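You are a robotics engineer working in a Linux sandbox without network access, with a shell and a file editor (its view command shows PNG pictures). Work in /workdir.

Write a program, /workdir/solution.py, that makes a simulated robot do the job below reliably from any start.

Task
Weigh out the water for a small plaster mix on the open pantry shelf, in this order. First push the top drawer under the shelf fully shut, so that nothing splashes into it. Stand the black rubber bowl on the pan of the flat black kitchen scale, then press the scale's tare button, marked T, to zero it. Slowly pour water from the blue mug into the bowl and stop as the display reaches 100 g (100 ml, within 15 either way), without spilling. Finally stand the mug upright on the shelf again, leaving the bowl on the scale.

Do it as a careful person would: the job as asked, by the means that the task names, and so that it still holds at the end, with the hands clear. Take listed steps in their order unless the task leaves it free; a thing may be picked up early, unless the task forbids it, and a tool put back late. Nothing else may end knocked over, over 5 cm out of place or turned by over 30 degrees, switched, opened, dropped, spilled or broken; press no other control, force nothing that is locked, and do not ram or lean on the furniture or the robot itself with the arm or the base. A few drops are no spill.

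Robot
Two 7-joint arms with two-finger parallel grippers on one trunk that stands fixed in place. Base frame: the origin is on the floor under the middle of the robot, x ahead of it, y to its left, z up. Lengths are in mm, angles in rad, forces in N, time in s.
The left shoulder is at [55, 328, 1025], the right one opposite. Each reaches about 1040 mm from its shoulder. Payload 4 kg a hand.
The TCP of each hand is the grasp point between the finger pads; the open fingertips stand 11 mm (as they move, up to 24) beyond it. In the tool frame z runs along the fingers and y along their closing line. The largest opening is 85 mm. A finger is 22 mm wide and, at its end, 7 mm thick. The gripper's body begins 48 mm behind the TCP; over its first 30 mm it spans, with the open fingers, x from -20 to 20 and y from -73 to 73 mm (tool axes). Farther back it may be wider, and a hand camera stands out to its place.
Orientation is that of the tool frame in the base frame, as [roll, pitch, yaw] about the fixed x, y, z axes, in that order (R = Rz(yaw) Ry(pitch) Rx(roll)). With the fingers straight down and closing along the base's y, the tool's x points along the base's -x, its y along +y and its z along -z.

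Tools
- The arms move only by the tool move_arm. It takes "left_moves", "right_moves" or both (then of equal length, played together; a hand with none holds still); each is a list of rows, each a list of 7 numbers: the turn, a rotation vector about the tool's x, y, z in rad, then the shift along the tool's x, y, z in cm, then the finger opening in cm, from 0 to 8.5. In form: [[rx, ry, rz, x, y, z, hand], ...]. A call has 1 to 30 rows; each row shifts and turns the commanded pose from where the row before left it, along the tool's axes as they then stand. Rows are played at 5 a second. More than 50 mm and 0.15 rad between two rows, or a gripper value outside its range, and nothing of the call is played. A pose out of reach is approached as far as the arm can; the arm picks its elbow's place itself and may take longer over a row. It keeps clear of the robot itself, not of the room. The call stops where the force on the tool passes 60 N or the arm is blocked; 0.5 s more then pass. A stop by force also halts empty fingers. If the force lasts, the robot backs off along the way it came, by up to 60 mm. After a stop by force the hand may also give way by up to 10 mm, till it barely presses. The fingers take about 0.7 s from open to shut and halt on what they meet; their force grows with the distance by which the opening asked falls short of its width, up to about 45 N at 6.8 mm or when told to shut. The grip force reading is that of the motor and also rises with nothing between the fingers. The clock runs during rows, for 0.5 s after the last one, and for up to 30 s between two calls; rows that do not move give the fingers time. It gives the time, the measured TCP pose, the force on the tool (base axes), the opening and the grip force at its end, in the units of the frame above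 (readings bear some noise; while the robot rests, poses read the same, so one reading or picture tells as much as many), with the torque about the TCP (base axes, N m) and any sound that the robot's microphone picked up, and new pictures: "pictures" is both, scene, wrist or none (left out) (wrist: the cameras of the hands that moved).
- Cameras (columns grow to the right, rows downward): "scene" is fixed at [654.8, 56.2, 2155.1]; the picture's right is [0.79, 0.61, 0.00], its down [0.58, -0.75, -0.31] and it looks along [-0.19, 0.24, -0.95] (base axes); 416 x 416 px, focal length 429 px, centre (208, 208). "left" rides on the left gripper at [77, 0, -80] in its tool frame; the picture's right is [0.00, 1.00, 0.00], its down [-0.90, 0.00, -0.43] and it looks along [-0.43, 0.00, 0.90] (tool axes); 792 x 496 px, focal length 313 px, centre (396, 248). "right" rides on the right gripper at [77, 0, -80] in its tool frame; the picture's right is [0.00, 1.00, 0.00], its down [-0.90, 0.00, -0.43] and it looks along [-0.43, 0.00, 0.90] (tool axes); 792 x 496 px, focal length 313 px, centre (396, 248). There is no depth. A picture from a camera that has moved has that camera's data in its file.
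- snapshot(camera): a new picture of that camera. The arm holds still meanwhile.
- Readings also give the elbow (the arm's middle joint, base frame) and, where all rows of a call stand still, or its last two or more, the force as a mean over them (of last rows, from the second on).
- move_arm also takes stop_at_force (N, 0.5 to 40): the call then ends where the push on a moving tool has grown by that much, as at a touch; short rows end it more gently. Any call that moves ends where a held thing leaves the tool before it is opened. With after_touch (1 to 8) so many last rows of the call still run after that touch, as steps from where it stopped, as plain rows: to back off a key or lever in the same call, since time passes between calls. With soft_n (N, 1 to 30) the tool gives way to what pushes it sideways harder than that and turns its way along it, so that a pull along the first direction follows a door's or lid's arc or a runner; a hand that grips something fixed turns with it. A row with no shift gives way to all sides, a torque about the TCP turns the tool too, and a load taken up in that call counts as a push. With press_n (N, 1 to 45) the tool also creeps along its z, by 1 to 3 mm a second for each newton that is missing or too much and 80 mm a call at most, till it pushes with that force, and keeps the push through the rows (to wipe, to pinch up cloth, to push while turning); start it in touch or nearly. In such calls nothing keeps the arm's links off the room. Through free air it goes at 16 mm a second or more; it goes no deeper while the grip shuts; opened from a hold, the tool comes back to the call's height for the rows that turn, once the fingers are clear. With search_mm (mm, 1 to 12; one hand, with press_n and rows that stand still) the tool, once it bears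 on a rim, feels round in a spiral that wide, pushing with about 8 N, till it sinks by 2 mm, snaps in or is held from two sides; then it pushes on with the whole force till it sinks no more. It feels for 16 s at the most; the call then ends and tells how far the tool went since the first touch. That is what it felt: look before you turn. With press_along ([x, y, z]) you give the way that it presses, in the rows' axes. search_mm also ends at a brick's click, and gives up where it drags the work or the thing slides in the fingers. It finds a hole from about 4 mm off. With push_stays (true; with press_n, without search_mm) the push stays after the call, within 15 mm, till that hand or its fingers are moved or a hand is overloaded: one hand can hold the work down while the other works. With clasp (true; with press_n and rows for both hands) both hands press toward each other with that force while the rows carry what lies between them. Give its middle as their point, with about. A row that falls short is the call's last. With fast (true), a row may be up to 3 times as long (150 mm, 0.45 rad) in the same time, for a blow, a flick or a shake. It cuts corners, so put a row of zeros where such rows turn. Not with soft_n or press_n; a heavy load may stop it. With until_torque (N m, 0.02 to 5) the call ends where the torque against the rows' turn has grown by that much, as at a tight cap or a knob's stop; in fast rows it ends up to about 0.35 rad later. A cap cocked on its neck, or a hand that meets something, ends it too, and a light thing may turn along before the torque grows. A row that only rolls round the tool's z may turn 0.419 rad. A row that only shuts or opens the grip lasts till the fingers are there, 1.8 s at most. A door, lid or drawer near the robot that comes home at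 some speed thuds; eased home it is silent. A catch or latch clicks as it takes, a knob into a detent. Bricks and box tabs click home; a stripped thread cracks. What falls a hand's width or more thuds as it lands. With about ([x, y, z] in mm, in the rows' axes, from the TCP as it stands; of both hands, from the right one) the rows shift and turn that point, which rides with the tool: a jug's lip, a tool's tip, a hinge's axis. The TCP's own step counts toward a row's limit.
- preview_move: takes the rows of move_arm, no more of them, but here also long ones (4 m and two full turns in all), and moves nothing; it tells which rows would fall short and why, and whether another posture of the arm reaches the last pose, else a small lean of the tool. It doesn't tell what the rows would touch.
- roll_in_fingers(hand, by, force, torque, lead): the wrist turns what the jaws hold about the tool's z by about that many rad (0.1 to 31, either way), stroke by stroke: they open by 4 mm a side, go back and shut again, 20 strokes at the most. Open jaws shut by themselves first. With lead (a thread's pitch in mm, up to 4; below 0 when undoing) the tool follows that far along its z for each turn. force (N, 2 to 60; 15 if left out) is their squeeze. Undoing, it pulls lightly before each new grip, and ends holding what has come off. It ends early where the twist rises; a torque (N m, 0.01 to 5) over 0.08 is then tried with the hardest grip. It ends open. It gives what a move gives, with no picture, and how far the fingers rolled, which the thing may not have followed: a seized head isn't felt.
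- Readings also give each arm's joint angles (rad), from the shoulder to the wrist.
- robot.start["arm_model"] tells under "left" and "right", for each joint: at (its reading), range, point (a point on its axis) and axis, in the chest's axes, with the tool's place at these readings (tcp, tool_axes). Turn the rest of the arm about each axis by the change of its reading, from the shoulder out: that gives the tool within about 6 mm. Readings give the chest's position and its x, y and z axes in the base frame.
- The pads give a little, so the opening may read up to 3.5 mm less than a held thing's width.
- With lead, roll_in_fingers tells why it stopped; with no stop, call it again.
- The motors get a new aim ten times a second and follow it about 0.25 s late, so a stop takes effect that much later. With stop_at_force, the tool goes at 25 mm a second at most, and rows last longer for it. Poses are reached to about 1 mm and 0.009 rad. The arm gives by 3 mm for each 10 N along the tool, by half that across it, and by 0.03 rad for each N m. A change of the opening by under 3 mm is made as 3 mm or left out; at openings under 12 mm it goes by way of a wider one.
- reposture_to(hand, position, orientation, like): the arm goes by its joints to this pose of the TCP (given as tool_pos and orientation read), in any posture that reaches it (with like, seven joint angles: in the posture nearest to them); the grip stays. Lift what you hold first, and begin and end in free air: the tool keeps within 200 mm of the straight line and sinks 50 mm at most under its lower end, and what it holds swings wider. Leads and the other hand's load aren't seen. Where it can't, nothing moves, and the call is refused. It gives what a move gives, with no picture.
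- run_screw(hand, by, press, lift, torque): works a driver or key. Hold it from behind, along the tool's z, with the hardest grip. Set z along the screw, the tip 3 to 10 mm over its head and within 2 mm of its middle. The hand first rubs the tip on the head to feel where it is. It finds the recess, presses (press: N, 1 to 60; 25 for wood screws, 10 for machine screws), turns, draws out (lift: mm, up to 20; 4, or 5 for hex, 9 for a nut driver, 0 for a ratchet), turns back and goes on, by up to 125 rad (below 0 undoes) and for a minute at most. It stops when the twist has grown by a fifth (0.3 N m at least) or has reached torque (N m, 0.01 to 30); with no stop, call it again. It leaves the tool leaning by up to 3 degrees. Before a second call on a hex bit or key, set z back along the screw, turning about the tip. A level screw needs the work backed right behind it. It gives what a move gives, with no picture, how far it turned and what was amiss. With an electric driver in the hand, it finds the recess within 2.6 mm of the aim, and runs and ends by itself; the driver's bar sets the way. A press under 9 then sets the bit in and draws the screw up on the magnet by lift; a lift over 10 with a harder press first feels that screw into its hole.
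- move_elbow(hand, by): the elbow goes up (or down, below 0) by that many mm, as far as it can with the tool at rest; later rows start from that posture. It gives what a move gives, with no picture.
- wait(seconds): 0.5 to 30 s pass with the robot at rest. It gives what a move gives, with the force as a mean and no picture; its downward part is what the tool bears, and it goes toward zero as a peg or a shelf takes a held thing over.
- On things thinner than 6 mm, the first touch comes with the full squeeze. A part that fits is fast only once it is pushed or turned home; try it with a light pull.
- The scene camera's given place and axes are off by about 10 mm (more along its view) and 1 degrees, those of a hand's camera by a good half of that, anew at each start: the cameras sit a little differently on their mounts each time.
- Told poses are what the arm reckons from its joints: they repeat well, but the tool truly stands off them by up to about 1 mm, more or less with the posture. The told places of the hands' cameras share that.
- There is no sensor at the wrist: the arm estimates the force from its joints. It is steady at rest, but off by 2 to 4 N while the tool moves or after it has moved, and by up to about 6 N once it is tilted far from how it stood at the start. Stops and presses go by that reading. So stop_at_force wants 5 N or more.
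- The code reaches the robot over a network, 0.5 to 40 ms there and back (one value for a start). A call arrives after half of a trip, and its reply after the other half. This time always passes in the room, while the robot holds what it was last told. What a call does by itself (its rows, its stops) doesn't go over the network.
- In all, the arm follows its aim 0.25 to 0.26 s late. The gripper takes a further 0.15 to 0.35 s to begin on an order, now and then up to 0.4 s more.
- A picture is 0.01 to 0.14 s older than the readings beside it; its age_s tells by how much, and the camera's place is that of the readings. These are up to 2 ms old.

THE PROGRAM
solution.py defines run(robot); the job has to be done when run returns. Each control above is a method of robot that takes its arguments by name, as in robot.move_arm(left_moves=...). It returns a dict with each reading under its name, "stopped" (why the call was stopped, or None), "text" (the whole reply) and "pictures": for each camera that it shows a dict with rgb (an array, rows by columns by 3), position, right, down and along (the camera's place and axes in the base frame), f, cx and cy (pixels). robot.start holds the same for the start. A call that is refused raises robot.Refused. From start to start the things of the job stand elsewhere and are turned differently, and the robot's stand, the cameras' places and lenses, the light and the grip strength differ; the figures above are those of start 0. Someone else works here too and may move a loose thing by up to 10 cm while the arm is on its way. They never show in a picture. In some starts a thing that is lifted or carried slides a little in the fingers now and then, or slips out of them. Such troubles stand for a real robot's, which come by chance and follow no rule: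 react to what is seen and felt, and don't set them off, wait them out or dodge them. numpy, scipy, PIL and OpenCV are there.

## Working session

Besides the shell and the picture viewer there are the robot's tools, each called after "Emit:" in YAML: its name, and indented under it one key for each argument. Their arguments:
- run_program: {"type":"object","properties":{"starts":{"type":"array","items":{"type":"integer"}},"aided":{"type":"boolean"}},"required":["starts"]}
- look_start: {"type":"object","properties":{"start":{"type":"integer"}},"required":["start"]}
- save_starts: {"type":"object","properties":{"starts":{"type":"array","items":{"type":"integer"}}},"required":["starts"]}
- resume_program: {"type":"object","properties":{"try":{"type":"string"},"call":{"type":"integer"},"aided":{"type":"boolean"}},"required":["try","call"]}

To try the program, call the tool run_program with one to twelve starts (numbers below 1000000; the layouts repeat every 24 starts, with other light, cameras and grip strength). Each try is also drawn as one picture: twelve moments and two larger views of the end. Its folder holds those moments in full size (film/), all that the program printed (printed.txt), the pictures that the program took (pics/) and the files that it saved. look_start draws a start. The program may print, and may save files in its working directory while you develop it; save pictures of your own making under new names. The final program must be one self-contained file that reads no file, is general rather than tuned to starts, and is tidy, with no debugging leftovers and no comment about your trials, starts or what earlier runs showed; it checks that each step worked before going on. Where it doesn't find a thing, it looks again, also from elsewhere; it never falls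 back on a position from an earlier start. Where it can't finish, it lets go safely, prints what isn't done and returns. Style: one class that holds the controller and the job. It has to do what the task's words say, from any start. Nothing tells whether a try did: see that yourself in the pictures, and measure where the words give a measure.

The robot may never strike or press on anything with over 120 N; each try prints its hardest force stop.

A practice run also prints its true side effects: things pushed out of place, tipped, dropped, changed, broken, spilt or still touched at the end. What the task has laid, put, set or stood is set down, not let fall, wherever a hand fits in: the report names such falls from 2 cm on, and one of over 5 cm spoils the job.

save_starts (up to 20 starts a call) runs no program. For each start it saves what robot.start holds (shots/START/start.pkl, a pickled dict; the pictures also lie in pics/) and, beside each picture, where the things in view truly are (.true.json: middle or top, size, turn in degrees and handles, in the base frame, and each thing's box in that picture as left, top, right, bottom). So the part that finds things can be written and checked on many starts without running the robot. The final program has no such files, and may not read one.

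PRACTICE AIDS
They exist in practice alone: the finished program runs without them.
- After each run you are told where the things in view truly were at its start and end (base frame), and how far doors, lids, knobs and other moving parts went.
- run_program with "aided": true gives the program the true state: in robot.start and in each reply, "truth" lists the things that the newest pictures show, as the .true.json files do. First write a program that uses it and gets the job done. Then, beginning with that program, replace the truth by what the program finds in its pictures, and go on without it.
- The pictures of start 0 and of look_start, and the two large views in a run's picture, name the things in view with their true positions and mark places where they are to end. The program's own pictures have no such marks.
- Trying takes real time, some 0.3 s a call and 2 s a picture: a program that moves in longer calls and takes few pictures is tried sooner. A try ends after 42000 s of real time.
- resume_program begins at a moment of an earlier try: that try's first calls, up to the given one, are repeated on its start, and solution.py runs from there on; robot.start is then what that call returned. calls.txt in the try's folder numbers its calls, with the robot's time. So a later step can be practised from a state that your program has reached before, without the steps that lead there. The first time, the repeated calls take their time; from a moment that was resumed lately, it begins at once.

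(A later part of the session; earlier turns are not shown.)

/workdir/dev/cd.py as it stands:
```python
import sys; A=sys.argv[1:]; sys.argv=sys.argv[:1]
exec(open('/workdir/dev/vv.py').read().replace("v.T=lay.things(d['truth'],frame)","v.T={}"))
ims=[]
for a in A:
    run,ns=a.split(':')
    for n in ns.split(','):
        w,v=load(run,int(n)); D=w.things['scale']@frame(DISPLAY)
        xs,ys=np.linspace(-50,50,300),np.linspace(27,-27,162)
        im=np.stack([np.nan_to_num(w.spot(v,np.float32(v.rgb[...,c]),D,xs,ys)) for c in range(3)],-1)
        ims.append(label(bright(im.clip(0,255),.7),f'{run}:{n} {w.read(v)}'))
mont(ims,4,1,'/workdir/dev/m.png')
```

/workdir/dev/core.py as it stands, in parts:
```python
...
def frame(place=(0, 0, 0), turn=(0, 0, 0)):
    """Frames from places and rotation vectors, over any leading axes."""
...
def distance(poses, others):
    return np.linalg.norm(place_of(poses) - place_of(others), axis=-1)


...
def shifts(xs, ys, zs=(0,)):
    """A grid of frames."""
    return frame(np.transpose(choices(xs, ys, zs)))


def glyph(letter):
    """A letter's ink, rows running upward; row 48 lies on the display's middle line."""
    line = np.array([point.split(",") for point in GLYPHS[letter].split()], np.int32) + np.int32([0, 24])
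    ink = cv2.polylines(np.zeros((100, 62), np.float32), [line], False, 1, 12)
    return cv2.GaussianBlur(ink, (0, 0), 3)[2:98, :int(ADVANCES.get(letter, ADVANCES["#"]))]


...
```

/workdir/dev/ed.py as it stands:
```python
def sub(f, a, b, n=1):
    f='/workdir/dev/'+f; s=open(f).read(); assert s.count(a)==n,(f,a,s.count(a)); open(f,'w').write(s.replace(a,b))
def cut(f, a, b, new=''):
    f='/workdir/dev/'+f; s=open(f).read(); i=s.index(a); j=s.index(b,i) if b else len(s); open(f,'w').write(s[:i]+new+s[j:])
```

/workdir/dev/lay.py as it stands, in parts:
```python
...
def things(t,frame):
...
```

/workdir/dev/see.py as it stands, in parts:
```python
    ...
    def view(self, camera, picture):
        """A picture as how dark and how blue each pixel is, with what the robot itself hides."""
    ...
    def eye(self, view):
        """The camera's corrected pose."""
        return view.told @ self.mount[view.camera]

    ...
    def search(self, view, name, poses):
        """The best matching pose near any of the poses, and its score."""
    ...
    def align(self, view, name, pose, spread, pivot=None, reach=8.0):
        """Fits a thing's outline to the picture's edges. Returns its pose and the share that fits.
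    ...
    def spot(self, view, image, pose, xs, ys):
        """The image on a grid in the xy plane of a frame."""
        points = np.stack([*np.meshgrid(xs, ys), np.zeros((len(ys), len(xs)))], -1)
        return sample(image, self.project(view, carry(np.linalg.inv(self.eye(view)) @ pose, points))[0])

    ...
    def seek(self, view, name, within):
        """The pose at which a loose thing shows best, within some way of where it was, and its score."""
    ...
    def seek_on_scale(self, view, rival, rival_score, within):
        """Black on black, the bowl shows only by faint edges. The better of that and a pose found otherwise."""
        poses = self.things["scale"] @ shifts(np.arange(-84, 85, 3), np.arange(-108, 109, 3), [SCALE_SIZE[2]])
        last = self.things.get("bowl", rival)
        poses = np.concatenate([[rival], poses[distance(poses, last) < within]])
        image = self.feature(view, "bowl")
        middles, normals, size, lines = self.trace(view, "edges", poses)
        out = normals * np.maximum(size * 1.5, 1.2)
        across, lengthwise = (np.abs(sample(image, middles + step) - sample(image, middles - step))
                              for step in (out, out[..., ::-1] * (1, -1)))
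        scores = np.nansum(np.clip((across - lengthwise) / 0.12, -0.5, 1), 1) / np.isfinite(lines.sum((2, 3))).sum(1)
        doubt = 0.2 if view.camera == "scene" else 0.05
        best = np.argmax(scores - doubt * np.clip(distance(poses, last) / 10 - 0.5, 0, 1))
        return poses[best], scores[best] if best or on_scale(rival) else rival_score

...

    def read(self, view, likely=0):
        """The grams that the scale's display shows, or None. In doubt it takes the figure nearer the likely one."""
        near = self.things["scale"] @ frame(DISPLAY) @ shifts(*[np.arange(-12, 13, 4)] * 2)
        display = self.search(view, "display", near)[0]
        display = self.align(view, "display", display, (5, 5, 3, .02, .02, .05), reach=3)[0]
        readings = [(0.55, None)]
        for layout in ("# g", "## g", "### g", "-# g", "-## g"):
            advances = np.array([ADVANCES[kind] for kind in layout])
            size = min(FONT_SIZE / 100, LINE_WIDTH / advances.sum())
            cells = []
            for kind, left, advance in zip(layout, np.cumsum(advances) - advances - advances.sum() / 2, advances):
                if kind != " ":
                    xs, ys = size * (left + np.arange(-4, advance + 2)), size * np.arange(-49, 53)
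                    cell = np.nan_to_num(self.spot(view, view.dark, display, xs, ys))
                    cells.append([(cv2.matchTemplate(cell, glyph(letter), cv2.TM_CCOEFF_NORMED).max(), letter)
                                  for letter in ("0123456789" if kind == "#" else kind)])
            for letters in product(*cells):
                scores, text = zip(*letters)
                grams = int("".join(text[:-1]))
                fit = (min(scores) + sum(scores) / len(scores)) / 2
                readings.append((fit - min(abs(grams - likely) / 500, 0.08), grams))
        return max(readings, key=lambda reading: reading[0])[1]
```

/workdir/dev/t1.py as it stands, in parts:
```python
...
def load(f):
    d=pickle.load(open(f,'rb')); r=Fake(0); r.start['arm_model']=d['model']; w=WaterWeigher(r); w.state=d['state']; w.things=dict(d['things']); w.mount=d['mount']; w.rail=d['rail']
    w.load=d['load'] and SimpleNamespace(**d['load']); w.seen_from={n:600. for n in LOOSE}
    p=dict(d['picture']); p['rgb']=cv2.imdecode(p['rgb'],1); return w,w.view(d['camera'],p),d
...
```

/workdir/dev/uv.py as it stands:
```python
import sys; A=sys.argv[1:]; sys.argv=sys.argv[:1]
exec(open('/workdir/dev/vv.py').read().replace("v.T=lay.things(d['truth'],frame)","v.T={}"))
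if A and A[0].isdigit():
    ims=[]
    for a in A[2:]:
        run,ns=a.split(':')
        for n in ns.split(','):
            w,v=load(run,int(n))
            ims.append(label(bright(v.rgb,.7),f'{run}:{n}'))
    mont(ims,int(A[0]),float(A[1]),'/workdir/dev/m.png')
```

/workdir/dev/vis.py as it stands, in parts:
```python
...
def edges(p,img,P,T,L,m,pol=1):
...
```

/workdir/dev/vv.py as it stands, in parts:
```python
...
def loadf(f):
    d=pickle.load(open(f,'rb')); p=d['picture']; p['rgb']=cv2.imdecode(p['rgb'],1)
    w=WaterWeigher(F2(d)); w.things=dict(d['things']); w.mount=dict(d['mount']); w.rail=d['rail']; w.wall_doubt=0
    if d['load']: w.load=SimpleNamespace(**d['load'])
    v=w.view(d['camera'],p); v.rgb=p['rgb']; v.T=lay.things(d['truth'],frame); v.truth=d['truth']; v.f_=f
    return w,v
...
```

View /workdir/dev/m.png

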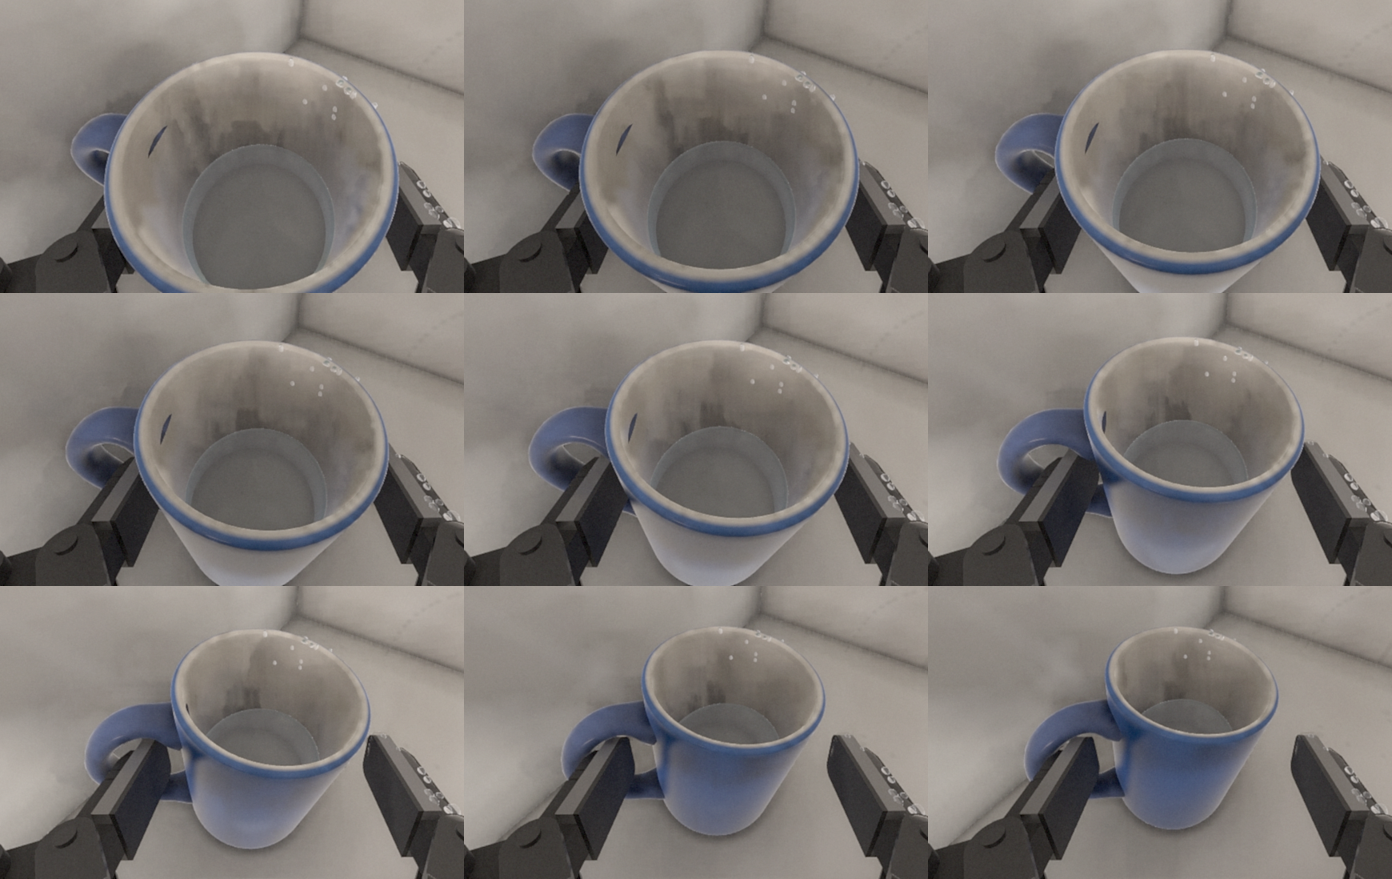

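```bash
cd /workdir; cat dev/t7.py dev/t8.py dev/t9.py dev/v0.py dev/dryall.sh; python3 dev/uv.py 2 0.8 025_start77:34,48,62,76
```

```text
import sys; A=sys.argv[1:]; sys.argv=sys.argv[:1]
exec(open('/workdir/dev/vv.py').read())
fs=sorted(glob.glob('/workdir/runs/02[34]_*/view*.pkl'))[int(A[0])::2]; out=[]; rng=np.random.default_rng(0); k=0
for f in fs:
    d=pickle.load(open(f,'rb'))
    if 'bowl' not in d['things'] or 'scale' not in d['things']: continue
    if d['load'] and (d['camera']==d['load']['hand']): continue
    k+=1
    if d['load'] and len(d['load']['trail'])>1 and k%4: continue
    w,v=loadf(f); T=v.T['bowl']; keep=w.things['bowl']; w.things['bowl']=T; sh=w.shown(v,'bowl')
    for off in (0,rng.uniform(20,100)):
        if off and sh<0.5: continue
        within=40 if d['load'] and len(d['load']['trail'])>1 else np.inf if v.camera=='scene' else 170
        if within==40: off=off/4
        a=rng.uniform(0,7); w.things['bowl']=last=w.settled('bowl',(frame((off*np.cos(a),off*np.sin(a),0))@(T if off else keep))[None])[0]
        p,s=w.seek(v,'bowl',within); p2,s2=w.seek_on_scale(v,p,s,within)
        out.append(dict(run=f.split('/')[-2],n=int(f[-7:-4]),cam=v.camera,pos=bool(on_scale(T)),off=off,sh=sh,within=within,away=float(distance(w.eye(v),T)),s=s,s2=s2,e=float(distance(p,T)),e2=float(distance(p2,T))))
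pickle.dump(out,open(f'/tmp/t7_{A[0]}.pkl','wb'))
import pickle, numpy as np
o=pickle.load(open('/tmp/t7_0.pkl','rb'))+pickle.load(open('/tmp/t7_1.pkl','rb'))
for cam in (0,1):
  for pos in (0,1):
    for off in (0,1):
      for pour in (0,1):
        rs=[r for r in o if (r['cam']=='scene')==cam and r['pos']==pos and (r['off']>0)==off and (r['within']==40)==pour]
        if not rs: continue
        th=.4 if cam else .3 if pour else .5
        acc=[r for r in rs if r['s2']>th]; e=[r['e2'] for r in acc]
        print('scene' if cam else 'hand','on' if pos else 'off','moved' if off else 'still','pour' if pour else '',len(rs),'visible',sum(r['sh']>.7 for r in rs),'missed',sum(r['sh']>.7 and r['s2']<=th for r in rs),'err',np.percentile(e,[50,90,100]).round(1),[(r['run'],r['n'],round(r['off']),round(r['s2'],2),round(r['e2'])) for r in acc if r['e2']>(28 if cam else 12)][:6])
import sys; A=sys.argv[1:]; sys.argv=sys.argv[:1]
exec(open('/workdir/dev/vv.py').read())
for run in sorted(glob.glob('/workdir/runs/02[34]_*')):
    for f in sorted(glob.glob(run+'/view*.pkl')):
        d=pickle.load(open(f,'rb'))
        if d['load'] and d['load']['name']=='mug' and d['camera']!=d['load']['hand'] and len(d['load']['trail'])>2:
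            w,v=loadf(f); S=[]; o=w.seek_on_scale; o2=w.seek
            w.seek_on_scale=lambda *a:(lambda r:(S.append(round(float(r[1]),2)),r)[1])(o(*a))
            w.seek=lambda *a:(lambda r:(S.append(round(float(r[1]),2)),r)[1])(o2(*a))
            e0=[round(float(distance(w.things[n],v.T[n])),1) for n in ('scale','bowl')]; sh=[round(float(w.shown(v,n)),2) for n in ('scale','bowl')]
            r=[w.locate(v,'scale'),w.locate(v,'bowl',.5)]
            print(run[-11:],f[-7:-4],round(np.degrees(w.tilt())) if 0 else '',r,sh,S,e0,[round(float(distance(w.things[n],v.T[n])),1) for n in ('scale','bowl')],w.read(v)); break
import sys,time,pickle,json; sys.path.insert(0,'/workdir/dev')
import lay
from mont import mont
exec(''.join(open(f'/workdir/dev/{n}.py').read() for n in ('core','see','job','seq')))
np.set_printoptions(precision=1, suppress=True, linewidth=200)
class Fake:
    def __init__(s,i): s.start=pickle.load(open(f'/workdir/shots/{i}/start.pkl','rb'))
def draw(w,view,rgb,items,z=2,mask=None):
    im=np.array(rgb)
    if mask: im=np.where(np.isnan(w.feature(view,mask))[...,None],im*0.6+(60,0,0),im).astype(np.uint8)
    im=cv2.resize(im,None,fx=z,fy=z,interpolation=cv2.INTER_CUBIC)
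    for name,pose in items:
        m,n,s,_=w.trace(view,name,pose[None])
        for p,q in zip(m[0],n[0]):
            if np.isfinite(p).all() and np.isfinite(q).all() and np.abs(p).max()<5000:
                p=(p+.5)*z-.5; cv2.line(im,tuple(np.int32(p*16)),tuple(np.int32((p+q*4)*16)),(255,255,0),1,cv2.LINE_AA,4)
    return im
def err(a,b):
    d=np.linalg.inv(a)@b; return np.r_[d[:3,3],np.degrees(turn_of(d))]
def oldpic(f):
    j=json.load(open(f[:-4]+'.json')); j['rgb']=cv2.imread(f)[...,::-1].copy(); return j
def oldview(w,f,width=85.2):
    p=oldpic(f); cam=f.split('_')[-1][:-4]; w.state=dict(w.state)
    if cam!='scene':
        axes=np.transpose([p['right'],p['down'],p['along']]); T=frame(p['position'],Rotation.from_matrix(axes).as_rotvec())@np.linalg.inv(CAMERA)
        w.state[cam+'_tool_pos']=T[:3,3]; w.state[cam+'_orientation']=Rotation.from_matrix(T[:3,:3]).as_euler('xyz'); w.state[cam+'_grip_width']=width
    v=w.view(cam,p)
    if cam!='scene': v.robot=[b for b in v.robot if len(b)>1]
    return v,p['rgb']
def pads(w,v):
    hand=v.camera; tool=v.told@np.linalg.inv(CAMERA); w.mount[hand]=np.eye(4)
    P=v.told@frame(np.column_stack(choices(np.arange(-12,13,1.5),np.arange(-12,13,1.5),np.arange(-20,21,2.5))))@np.linalg.inv(CAMERA)
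    p,s=w.search(v,'pads',P)
    p,q=w.align(v,'pads',p,(4,4,6,.005,.005,.005),pivot=p@CAMERA,reach=1.6)
    w.mount[hand]=np.linalg.inv(v.told)@tool@np.linalg.inv(p)@v.told
    return s,q,tool
cd /workdir; (timeout 570 python3 dev/dry.py $1 0 1 2 3 4 5 6 7 8 9 10 11 > /tmp/a.txt 2>&1 &  timeout 570 python3 dev/dry.py $1 12 13 14 15 16 17 18 19 20 21 22 23 > /tmp/b.txt 2>&1; wait); cat /tmp/a.txt /tmp/b.txt | grep -v "display last" | uniq -c | sed 's/draw.*tare:[lr][0-9.]*//; s/^ *1 //' | tr '\n' ' ' | sed 's/=====/\n/g' | cut -c1-330
```

View /workdir/dev/m.png

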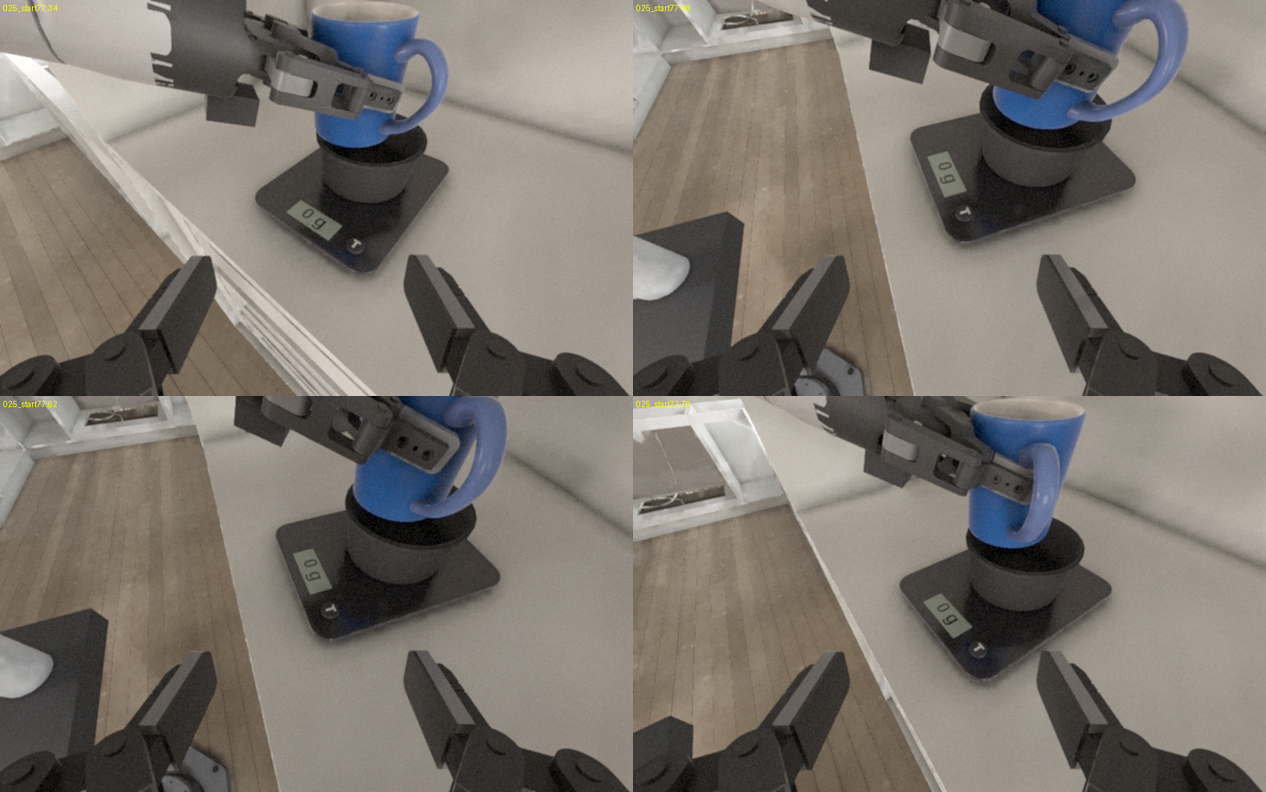

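```bash
cd /workdir; cp dev/core.py dev/core_v4.py; cp dev/see.py dev/see_v4.py; cp dev/job.py dev/job_v4.py; cp dev/seq.py dev/seq_v4.py
python3 - <<'E'
exec(open('/workdir/dev/ed.py').read())
sub('see.py','''        """Black on black, the bowl shows only by faint edges. The better of that and a pose found otherwise."""
''','''        """Black on black, the bowl shows only by faint edges. The better of that and a pose found otherwise.

        Where the bowl last stood, edges that are hidden count mostly in its favour.
        """
''')
sub('see.py','''        scores = np.nansum(np.clip((across - lengthwise) / 0.12, -0.5, 1), 1) / np.isfinite(lines.sum((2, 3))).sum(1)
        doubt = 0.2 if view.camera == "scene" else 0.05
        best = np.argmax(scores - doubt * np.clip(distance(poses, last) / 10 - 0.5, 0, 1))
''','''        edges, count = np.clip((across - lengthwise) / 0.12, -0.5, 1), np.isfinite(lines.sum((2, 3))).sum(1)
        scores, hidden = np.nansum(edges, 1) / count, 1 - np.isfinite(edges).sum(1) / count
        doubt = (0.2 if view.camera == "scene" else 0.05) + 0.6 * hidden[1:][distance(poses[1:], last) < 5].sum() * 0
        best = np.argmax(scores - doubt * np.clip(distance(poses, last) / 10 - 0.5, 0, 1))
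        self._dbg = poses, scores, hidden
''')
E
cat > dev/t11.py <<'E'
import sys; sys.argv=sys.argv[:1]
exec(open('/workdir/dev/uv.py').read())
for run in sorted(glob.glob('/workdir/runs/02[345]_*')):
    k=0; prev=0
    for f in sorted(glob.glob(run+'/view*.pkl')):
        d=pickle.load(open(f,'rb'))
        if d['load'] and d['load']['name']=='mug' and d['camera']!=d['load']['hand'] and len(d['load']['trail'])>2:
            n=int(f[-7:-4]); k=k+1 if n-prev<4 else 0; prev=n
            if k not in (0,5,11): continue
            w,v=loadf(f); last=w.things['bowl']; p,s=w.seek(v,'bowl',170); w.seek_on_scale(v,p,s,170); P,S,H=w._dbg; D=distance(P,last)
            i=np.where(D<7,S,-9).argmax(); j=np.where(D>25,S,-9).argmax()
            print(run[-11:],n,k,f'true {S[i]:.2f} hid {H[i]:.2f} norm {S[i]/(1.001-H[i]):.2f} | false {S[j]:.2f} hid {H[j]:.2f} d {D[j]:.0f}', '<<<' if S[j]>S[i] else '')
E
timeout 560 python3 dev/t11.py > /tmp/t11.txt; wc -l /tmp/t11.txt; sort -k5 -n /tmp/t11.txt | head -32; echo; sort -k12 -nr /tmp/t11.txt | head -8
```

```text
111 /tmp/t11.txt
024_start56 33 0 true 0.19 hid 0.81 norm 0.99 | false 0.44 hid 0.23 d 73 <<<
024_start67 27 0 true 0.20 hid 0.76 norm 0.85 | false 0.43 hid 0.15 d 90 <<<
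024_start66 25 0 true 0.38 hid 0.53 norm 0.79 | false 0.50 hid 0.14 d 86 <<<
024_start69 25 0 true 0.43 hid 0.45 norm 0.77 | false 0.49 hid 0.04 d 111 <<<
024_start71 25 0 true 0.43 hid 0.46 norm 0.80 | false 0.38 hid 0.04 d 113 
025_start82 52 11 true 0.45 hid 0.21 norm 0.57 | false 0.54 hid 0.00 d 106 <<<
024_start61 25 0 true 0.49 hid 0.42 norm 0.85 | false 0.47 hid 0.09 d 103 
025_start77 34 0 true 0.49 hid 0.36 norm 0.76 | false 0.56 hid 0.04 d 107 <<<
025_start77 48 0 true 0.49 hid 0.26 norm 0.66 | false 0.56 hid 0.10 d 95 <<<
025_start77 62 0 true 0.49 hid 0.30 norm 0.71 | false 0.59 hid 0.09 d 91 <<<
024_start67 49 11 true 0.53 hid 0.28 norm 0.74 | false 0.42 hid 0.07 d 93 
023_start30 49 11 true 0.54 hid 0.25 norm 0.72 | false 0.49 hid 0.00 d 113 
024_start67 37 5 true 0.54 hid 0.32 norm 0.79 | false 0.42 hid 0.09 d 93 
025_start77 97 11 true 0.54 hid 0.28 norm 0.74 | false 0.47 hid 0.07 d 98 
024_start56 43 5 true 0.55 hid 0.38 norm 0.87 | false 0.47 hid 0.16 d 73 
025_start82 31 0 true 0.55 hid 0.24 norm 0.72 | false 0.55 hid 0.06 d 106 
023_start34 28 0 true 0.56 hid 0.36 norm 0.87 | false 0.47 hid 0.07 d 105 
024_start56 55 11 true 0.57 hid 0.32 norm 0.84 | false 0.49 hid 0.09 d 73 
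024_start61 47 11 true 0.58 hid 0.29 norm 0.82 | false 0.50 hid 0.11 d 86 
023_start30 27 0 true 0.59 hid 0.30 norm 0.84 | false 0.52 hid 0.00 d 113 
024_start50 47 11 true 0.59 hid 0.11 norm 0.66 | false 0.51 hid 0.00 d 106 
025_start78 46 11 true 0.59 hid 0.17 norm 0.71 | false 0.41 hid 0.11 d 116 
025_start87 46 11 true 0.59 hid 0.12 norm 0.68 | false 0.41 hid 0.00 d 85 
025_start88 25 0 true 0.59 hid 0.33 norm 0.88 | false 0.43 hid 0.07 d 100 
023_start25 50 11 true 0.60 hid 0.16 norm 0.71 | false 0.48 hid 0.07 d 117 
023_start34 50 11 true 0.60 hid 0.24 norm 0.78 | false 0.49 hid 0.03 d 111 
025_start73 54 11 true 0.60 hid 0.17 norm 0.72 | false 0.46 hid 0.00 d 110 
023_start29 47 11 true 0.61 hid 0.20 norm 0.76 | false 0.38 hid 0.28 d 75 
024_start66 47 11 true 0.61 hid 0.17 norm 0.74 | false 0.53 hid 0.00 d 91 
025_start82 40 5 true 0.61 hid 0.28 norm 0.84 | false 0.59 hid 0.01 d 109 
023_start28 47 11 true 0.62 hid 0.04 norm 0.64 | false 0.47 hid 0.00 d 118 
023_start34 38 5 true 0.62 hid 0.29 norm 0.88 | false 0.48 hid 0.00 d 110 

025_start92 34 5 true 0.76 hid 0.09 norm 0.84 | false 0.62 hid 0.00 d 89 
025_start92 25 0 true 0.74 hid 0.13 norm 0.85 | false 0.62 hid 0.00 d 89 
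025_start82 40 5 true 0.61 hid 0.28 norm 0.84 | false 0.59 hid 0.01 d 109 
025_start77 62 0 true 0.49 hid 0.30 norm 0.71 | false 0.59 hid 0.09 d 91 <<<
025_start92 46 11 true 0.70 hid 0.09 norm 0.77 | false 0.58 hid 0.00 d 86 
023_start41 47 11 true 0.76 hid 0.13 norm 0.87 | false 0.58 hid 0.00 d 116 
023_start41 25 0 true 0.78 hid 0.16 norm 0.92 | false 0.58 hid 0.04 d 100 
023_start41 35 5 true 0.79 hid 0.16 norm 0.94 | false 0.57 hid 0.04 d 102 
```

```bash
cd /workdir; python3 - <<'E'
exec(open('/workdir/dev/ed.py').read())
cut('see.py','''        doubt = (0.2 if''','''        return poses[best], scores''','''        favour = (0.2 if view.camera == "scene" else 0.05) + 0.7 * hidden
        best = np.argmax(scores + favour * np.clip(1.5 - distance(poses, last) / 10, 0, 1))
''')
E
grep -n "READ\|SETB\|==" runs/025_start76/log.txt | cut -c1-100 | tail -42; python3 dev/cd.py 025_start76:49,51,53,55,57,59,61,63
```

```text
13:[   79| 48.3] == survey
18:[   82| 48.3] == shut_drawer
22:[  133| 74.4] SETBACK in ['withdraw', 'g']
23:[  152| 86.4] == survey
28:[  154| 86.4] == place_bowl
40:[  241|134.1] == survey
45:[  243|134.1] == place_bowl
57:[  322|177.4] == survey
62:[  324|177.4] == tare
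73:[  380|207.6]   v21 READ 0 (0.98,) 
74:[  389|213.6] == survey
79:[  391|213.6] == pour
92:[  460|247.7]   v25 READ 0 (0.98,) tilt 0.0
101:[  501|262.5]   v30 READ 0 (0.98,) tilt 0.0
102:[  571|266.5]   v31 READ 0 (1.0,) tilt 18.4
104:[  655|268.2]   v33 READ 0 (0.99,) tilt 24.3
106:[  798|270.0]   v35 READ 0 (0.99,) tilt 29.9
108:[  949|271.7]   v37 READ 0 (1.0,) tilt 34.9
110:[ 1116|273.4]   v39 READ 0 (1.0,) tilt 39.3
112:[ 1309|275.1]   v41 READ 0 (1.0,) tilt 43.3
114:[ 1531|277.0]   v43 READ 2 (0.98,) tilt 46.8
116:[ 1770|278.7]   v45 READ 15 (0.99,) tilt 49.9
118:[ 2002|280.2]   v47 READ 31 (0.99,) tilt 52.7
120:[ 2241|281.8]   v49 READ 47 (0.99,) tilt 55.3
122:[ 2511|283.6]   v51 READ 64 (0.96,) tilt 58.0
124:[ 2772|285.3]   v53 READ 80 (1.0,) tilt 60.6
126:[ 2983|286.9]   v55 READ 89 (0.99,) tilt 62.8
128:[ 3224|288.6]   v57 READ None (0.7,) tilt 64.1
131:[ 3466|289.9]   v60 READ None (0.65,) tilt 64.1
133:[ 3527|289.9]   v62 READ None (0.8,) tilt 64.1
135:[ 3560|289.9] SETBACK in ['g']
136:[ 3560|289.9] == put_back
143:[ 4105|339.9] == survey
148:[ 4108|339.9] == pour
161:[ 4210|373.7]   v72 READ None (0.75,) tilt 0.0
162:[ 4210|373.7] SETBACK in ['g']
163:[ 4210|373.7] == put_back
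166:[ 4277|399.1] == survey
174:[ 4340|424.5] == pour
187:[ 4445|464.4]   v79 READ 100 (0.77,) tilt 0.0
188:[ 4445|464.4] == put_back
191:[ 4514|496.6] == survey
```

View /workdir/dev/m.png

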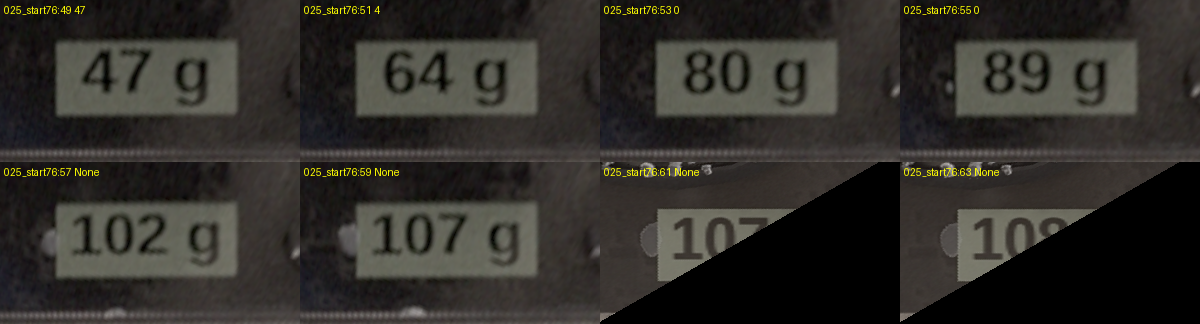

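```bash
cd /workdir; cat > dev/t12.py <<'E'
import sys,re; A=sys.argv[1:]; sys.argv=sys.argv[:1]
exec(open('/workdir/dev/uv.py').read())
def fits(w,view,display):
    R=[]
    for layout in ("# g", "## g", "### g", "-# g", "-## g"):
        advances = np.array([ADVANCES[kind] for kind in layout])
        size = min(FONT_SIZE / 100, LINE_WIDTH / advances.sum())
        cells = []
        for kind, left, advance in zip(layout, np.cumsum(advances) - advances - advances.sum() / 2, advances):
            if kind != " ":
                xs, ys = size * (left + np.arange(-4, advance + 2)), size * np.arange(-49, 53)
                cell = np.nan_to_num(w.spot(view, view.dark, display, xs, ys))
                cells.append([(cv2.matchTemplate(cell, glyph(letter), cv2.TM_CCOEFF_NORMED).max(), letter)
                              for letter in ("0123456789" if kind == "#" else kind)])
        for letters in product(*cells):
            scores, text = zip(*letters)
            R.append((round(float((min(scores) + sum(scores) / len(scores)) / 2),2), int("".join(text[:-1]))))
    return sorted(R,reverse=True)[:3]
if __name__=='__main__' and len(sys.argv)==1:
  for n in (45,47,49,51,53,55,57,59,62,72,79):
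    w,v=load('025_start76',n); D=w.things['scale']@frame(DISPLAY)
    s=w.search(v,'display',D@shifts(*[np.arange(-12,13,4)]*2))[0]
    a,q=w.align(v,'display',s,(5,5,3,.02,.02,.05),reach=3); b,q2=w.align(v,'display',D,(5,5,3,.02,.02,.05),reach=3)
    print(n,'search',err(D,s)[[0,1,5]],'al',err(D,a),round(q,2),fits(w,v,a),'| direct',err(D,b),round(q2,2),fits(w,v,b),'| raw',fits(w,v,D)[:1])
E
python3 dev/t12.py
```

```text
45 search [0.  1.6 0. ] al [-2.1 -1.7  2.3  1.8  0.   0.8] 1.0 [(0.85, 15), (0.82, 16), (0.78, 19)] | direct [-2.2 -1.8  2.4  1.7  0.1  0.9] 1.0 [(0.85, 15), (0.82, 16), (0.79, 19)] | raw [(0.81, 15)]
47 search [-0.8  0.5  1.9] al [-2.2 -1.8  2.3  1.7  0.2  0.9] 1.0 [(0.85, 31), (0.8, 81), (0.78, 91)] | direct [-2.1 -1.6  2.2  1.7  0.1  0.8] 1.0 [(0.85, 31), (0.8, 81), (0.78, 91)] | raw [(0.82, 31)]
49 search [0.  1.  0.7] al [-2.1 -1.7  2.4  1.7  0.1  0.8] 1.0 [(0.86, 47), (0.71, 42), (0.65, 87)] | direct [-2.2 -1.8  2.4  1.7  0.1  0.7] 1.0 [(0.86, 47), (0.71, 42), (0.65, 87)] | raw [(0.79, 47)]
51 search [-0.   1.   1.1] al [-2.  -1.5  2.2  1.5  0.2  0.8] 1.0 [(0.85, 64), (0.83, 4), (0.79, 84)] | direct [-2.  -1.6  2.2  1.6  0.3  0.7] 1.0 [(0.85, 64), (0.83, 4), (0.79, 84)] | raw [(0.81, 64)]
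53 search [0. 1. 0.] al [-2.  -1.4  2.1  1.5  0.1  0.6] 1.0 [(0.85, 80), (0.82, 0), (0.81, 60)] | direct [-2.  -1.4  2.1  1.5  0.   0.5] 1.0 [(0.85, 80), (0.82, 0), (0.81, 60)] | raw [(0.81, 80)]
55 search [-0.1  1.4 -0.7] al [-2.  -1.3  2.   1.5  0.1  0.7] 1.0 [(0.85, 89), (0.83, 80), (0.81, 9)] | direct [-2.  -1.5  2.1  1.5  0.3  0.8] 1.0 [(0.85, 89), (0.83, 80), (0.8, 69)] | raw [(0.8, 89)]
57 search [-7.  -0.   0.8] al [-8.2  2.7 -1.7  2.7  1.5  2.3] 0.75 [(0.28, 0), (0.24, 9), (0.24, 8)] | direct [-2.  -1.5  2.1  1.5  0.2  0.7] 1.0 [(0.85, 102), (0.79, 192), (0.79, 162)] | raw [(0.74, 102)]
59 search [-7.   0.   0.7] al [-7.1  4.6 -3.4  3.1  1.5  2. ] 0.78 [(0.27, 40), (0.27, 30), (0.26, 39)] | direct [-1.8 -1.3  1.9  1.5  0.1  0.7] 1.0 [(0.83, 107), (0.8, 197), (0.78, 167)] | raw [(0.76, 107)]
62 search [-7.4  1.1 -1.1] al [-6.4  6.1 -4.8  3.   1.3  1.2] 0.91 [(0.45, 0), (0.42, 8), (0.41, 9)] | direct [-1.9 -1.3  2.   1.4  0.1  0.5] 1.0 [(0.84, 108), (0.81, 100), (0.8, 106)] | raw [(0.75, 108)]
72 search [-11.3  -1.5   5.7] al [-8.9 -5.3  3.1  2.1 -0.   1.4] 0.72 [(0.35, 0), (0.32, 8), (0.32, 6)] | direct [-2.8 -5.5  3.2  2.3 -0.7  0.2] 0.84 [(0.74, 100), (0.73, 190), (0.73, 106)] | raw [(0.76, 100)]
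79 search [-9.5  1.3  3.8] al [-7.5 -3.8  5.1  1.2 -0.9 -0.1] 0.84 [(0.73, 700), (0.73, 190), (0.73, 100)] | direct [-4.8 -1.9  3.4  1.6 -1.2 -0.6] 0.84 [(0.73, 190), (0.73, 100), (0.72, 790)] | raw [(0.63, 799)]
```

```bash
cd /workdir; python3 - <<'E'
exec(open('/workdir/dev/ed.py').read())
cut('see.py','''    def read(self, view, likely=0):''',None,'''    def figures(self, view, display):
        """Every figure that the display may show at this pose, with how well its letters fit."""
        for layout in ("# g", "## g", "### g", "-# g", "-## g"):
            advances = np.array([ADVANCES[kind] for kind in layout])
            size = min(FONT_SIZE / 100, LINE_WIDTH / advances.sum())
            cells = []
            for kind, left, advance in zip(layout, np.cumsum(advances) - advances - advances.sum() / 2, advances):
                if kind != " ":
                    xs, ys = size * (left + np.arange(-4, advance + 2)), size * np.arange(-49, 53)
                    cell = np.nan_to_num(self.spot(view, view.dark, display, xs, ys))
                    cells.append([(cv2.matchTemplate(cell, glyph(letter), cv2.TM_CCOEFF_NORMED).max(), letter)
                                  for letter in ("0123456789" if kind == "#" else kind)])
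            for letters in product(*cells):
                scores, text = zip(*letters)
                figure = "".join(text[:-1])
                if figure in (str(int(figure)), "-0"):
                    yield (min(scores) + sum(scores) / len(scores)) / 2, int(figure)

    def read(self, view, likely=0):
        """The grams that the scale's display shows, or None. In doubt it takes the figure nearer the likely one."""
        known = self.things["scale"] @ frame(DISPLAY)
        found = self.search(view, "display", known @ shifts(*[np.arange(-12, 13, 4)] * 2))[0]
        displays = [self.align(view, "display", guess, (5, 5, 3, .02, .02, .05), reach=3)[0] for guess in (known, found)]
        readings = [(fit - min(abs(grams - likely) / 500, 0.08), grams)
                    for display in (known, *displays) for fit, grams in self.figures(view, display)]
        fit, grams = max(readings)
        return grams if fit > 0.55 else None
''')
E
cat > dev/t13.py <<'E'
import sys,re; A=sys.argv[1:]; sys.argv=sys.argv[:1]
exec(open('/workdir/dev/uv.py').read())
out=[]
for run in sorted(glob.glob('/workdir/runs/02[45]_*'))[int(A[0])::2]:
    for l in open(run+'/log.txt'):
        m=re.search(r'v(\d+) READ (\S+)',l)
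        if not m: continue
        n=int(m[1]); old=eval(m[2]); w,v=loadf(f'{run}/view{n:03d}.pkl')
        if old==0 and n%3: continue
        R=[]; f=w.figures; w.figures=lambda *a:(lambda r:(R.append(r),r)[1])(list(f(*a)))
        t=time.time(); w.read(v,0); t=time.time()-t
        best={}
        for r in R:
            for fit,g in r: best[g]=max(best.get(g,-9),fit)
        top=sorted(((round(float(s),3),g) for g,s in best.items()),reverse=True)[:3]
        out.append((run[-11:],n,old,top,[round(float(max(r)[0]),2) for r in R],round(float(distance(w.eye(v),w.things['scale']@frame(DISPLAY)))),round(t,2)))
pickle.dump(out,open(f'/tmp/t13_{A[0]}.pkl','wb'))
E
(timeout 570 python3 dev/t13.py 0 & timeout 570 python3 dev/t13.py 1; wait); python3 - <<'E'
import pickle,numpy as np
o=pickle.load(open('/tmp/t13_0.pkl','rb'))+pickle.load(open('/tmp/t13_1.pkl','rb'))
print(len(o),np.percentile([r[3][0][0] for r in o],[0,1,5,50]),np.percentile([r[3][0][0]-r[3][1][0] for r in o],[0,5,25,50]),np.mean([r[-1] for r in o]))
for r in o:
    if r[2]!=r[3][0][1] or r[3][0][0]<.72: print(r)
E
```

```text
Traceback (most recent call last):
  File "/workdir/dev/t13.py", line 4, in <module>
    for run in sorted(glob.glob('/workdir/runs/02[45]_*'))[int(A[0])::2]:
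                                                               ~^^^
IndexError: list index out of range
Traceback (most recent call last):
  File "/workdir/dev/t13.py", line 4, in <module>
    for run in sorted(glob.glob('/workdir/runs/02[45]_*'))[int(A[0])::2]:
                                                               ~^^^
IndexError: list index out of range
Traceback (most recent call last):
  File "<stdin>", line 2, in <module>
FileNotFoundError: [Errno 2] No such file or directory: '/tmp/t13_0.pkl'
```

```bash
cd /workdir; sed -i 's/A=sys.argv\[1:\]; sys/B=sys.argv[1:]; sys/; s/A\[0\]/B[0]/g' dev/t13.py
(timeout 570 python3 dev/t13.py 0 & timeout 570 python3 dev/t13.py 1; wait); python3 - <<'E'
import pickle,numpy as np
o=pickle.load(open('/tmp/t13_0.pkl','rb'))+pickle.load(open('/tmp/t13_1.pkl','rb'))
print(len(o),np.percentile([r[3][0][0] for r in o],[0,1,5,50]),np.percentile([r[3][0][0]-r[3][1][0] for r in o],[0,5,25,50]),np.mean([r[-1] for r in o]))
for r in o:
    if r[2]!=r[3][0][1] or r[3][0][0]<.72: print(r)
E
```

```text
268 [0.422   0.77942 0.8497  0.934  ] [0.003   0.03035 0.058   0.082  ] 0.2567164179104478
('025_start77', 16, None, [(0.422, 5), (0.414, 7), (0.414, 6)], [0.42, 0.42, 0.42], 228, 0.25)
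('025_start76', 57, None, [(0.849, 102), (0.79, 192), (0.787, 162)], [0.74, 0.85, 0.28], 218, 0.27)
('025_start76', 60, None, [(0.843, 107), (0.798, 197), (0.788, 167)], [0.76, 0.84, 0.28], 218, 0.27)
('025_start76', 62, None, [(0.84, 108), (0.809, 100), (0.803, 106)], [0.75, 0.84, 0.45], 218, 0.26)
('025_start76', 72, None, [(0.762, 100), (0.743, 190), (0.736, 106)], [0.76, 0.74, 0.35], 420, 0.25)
```

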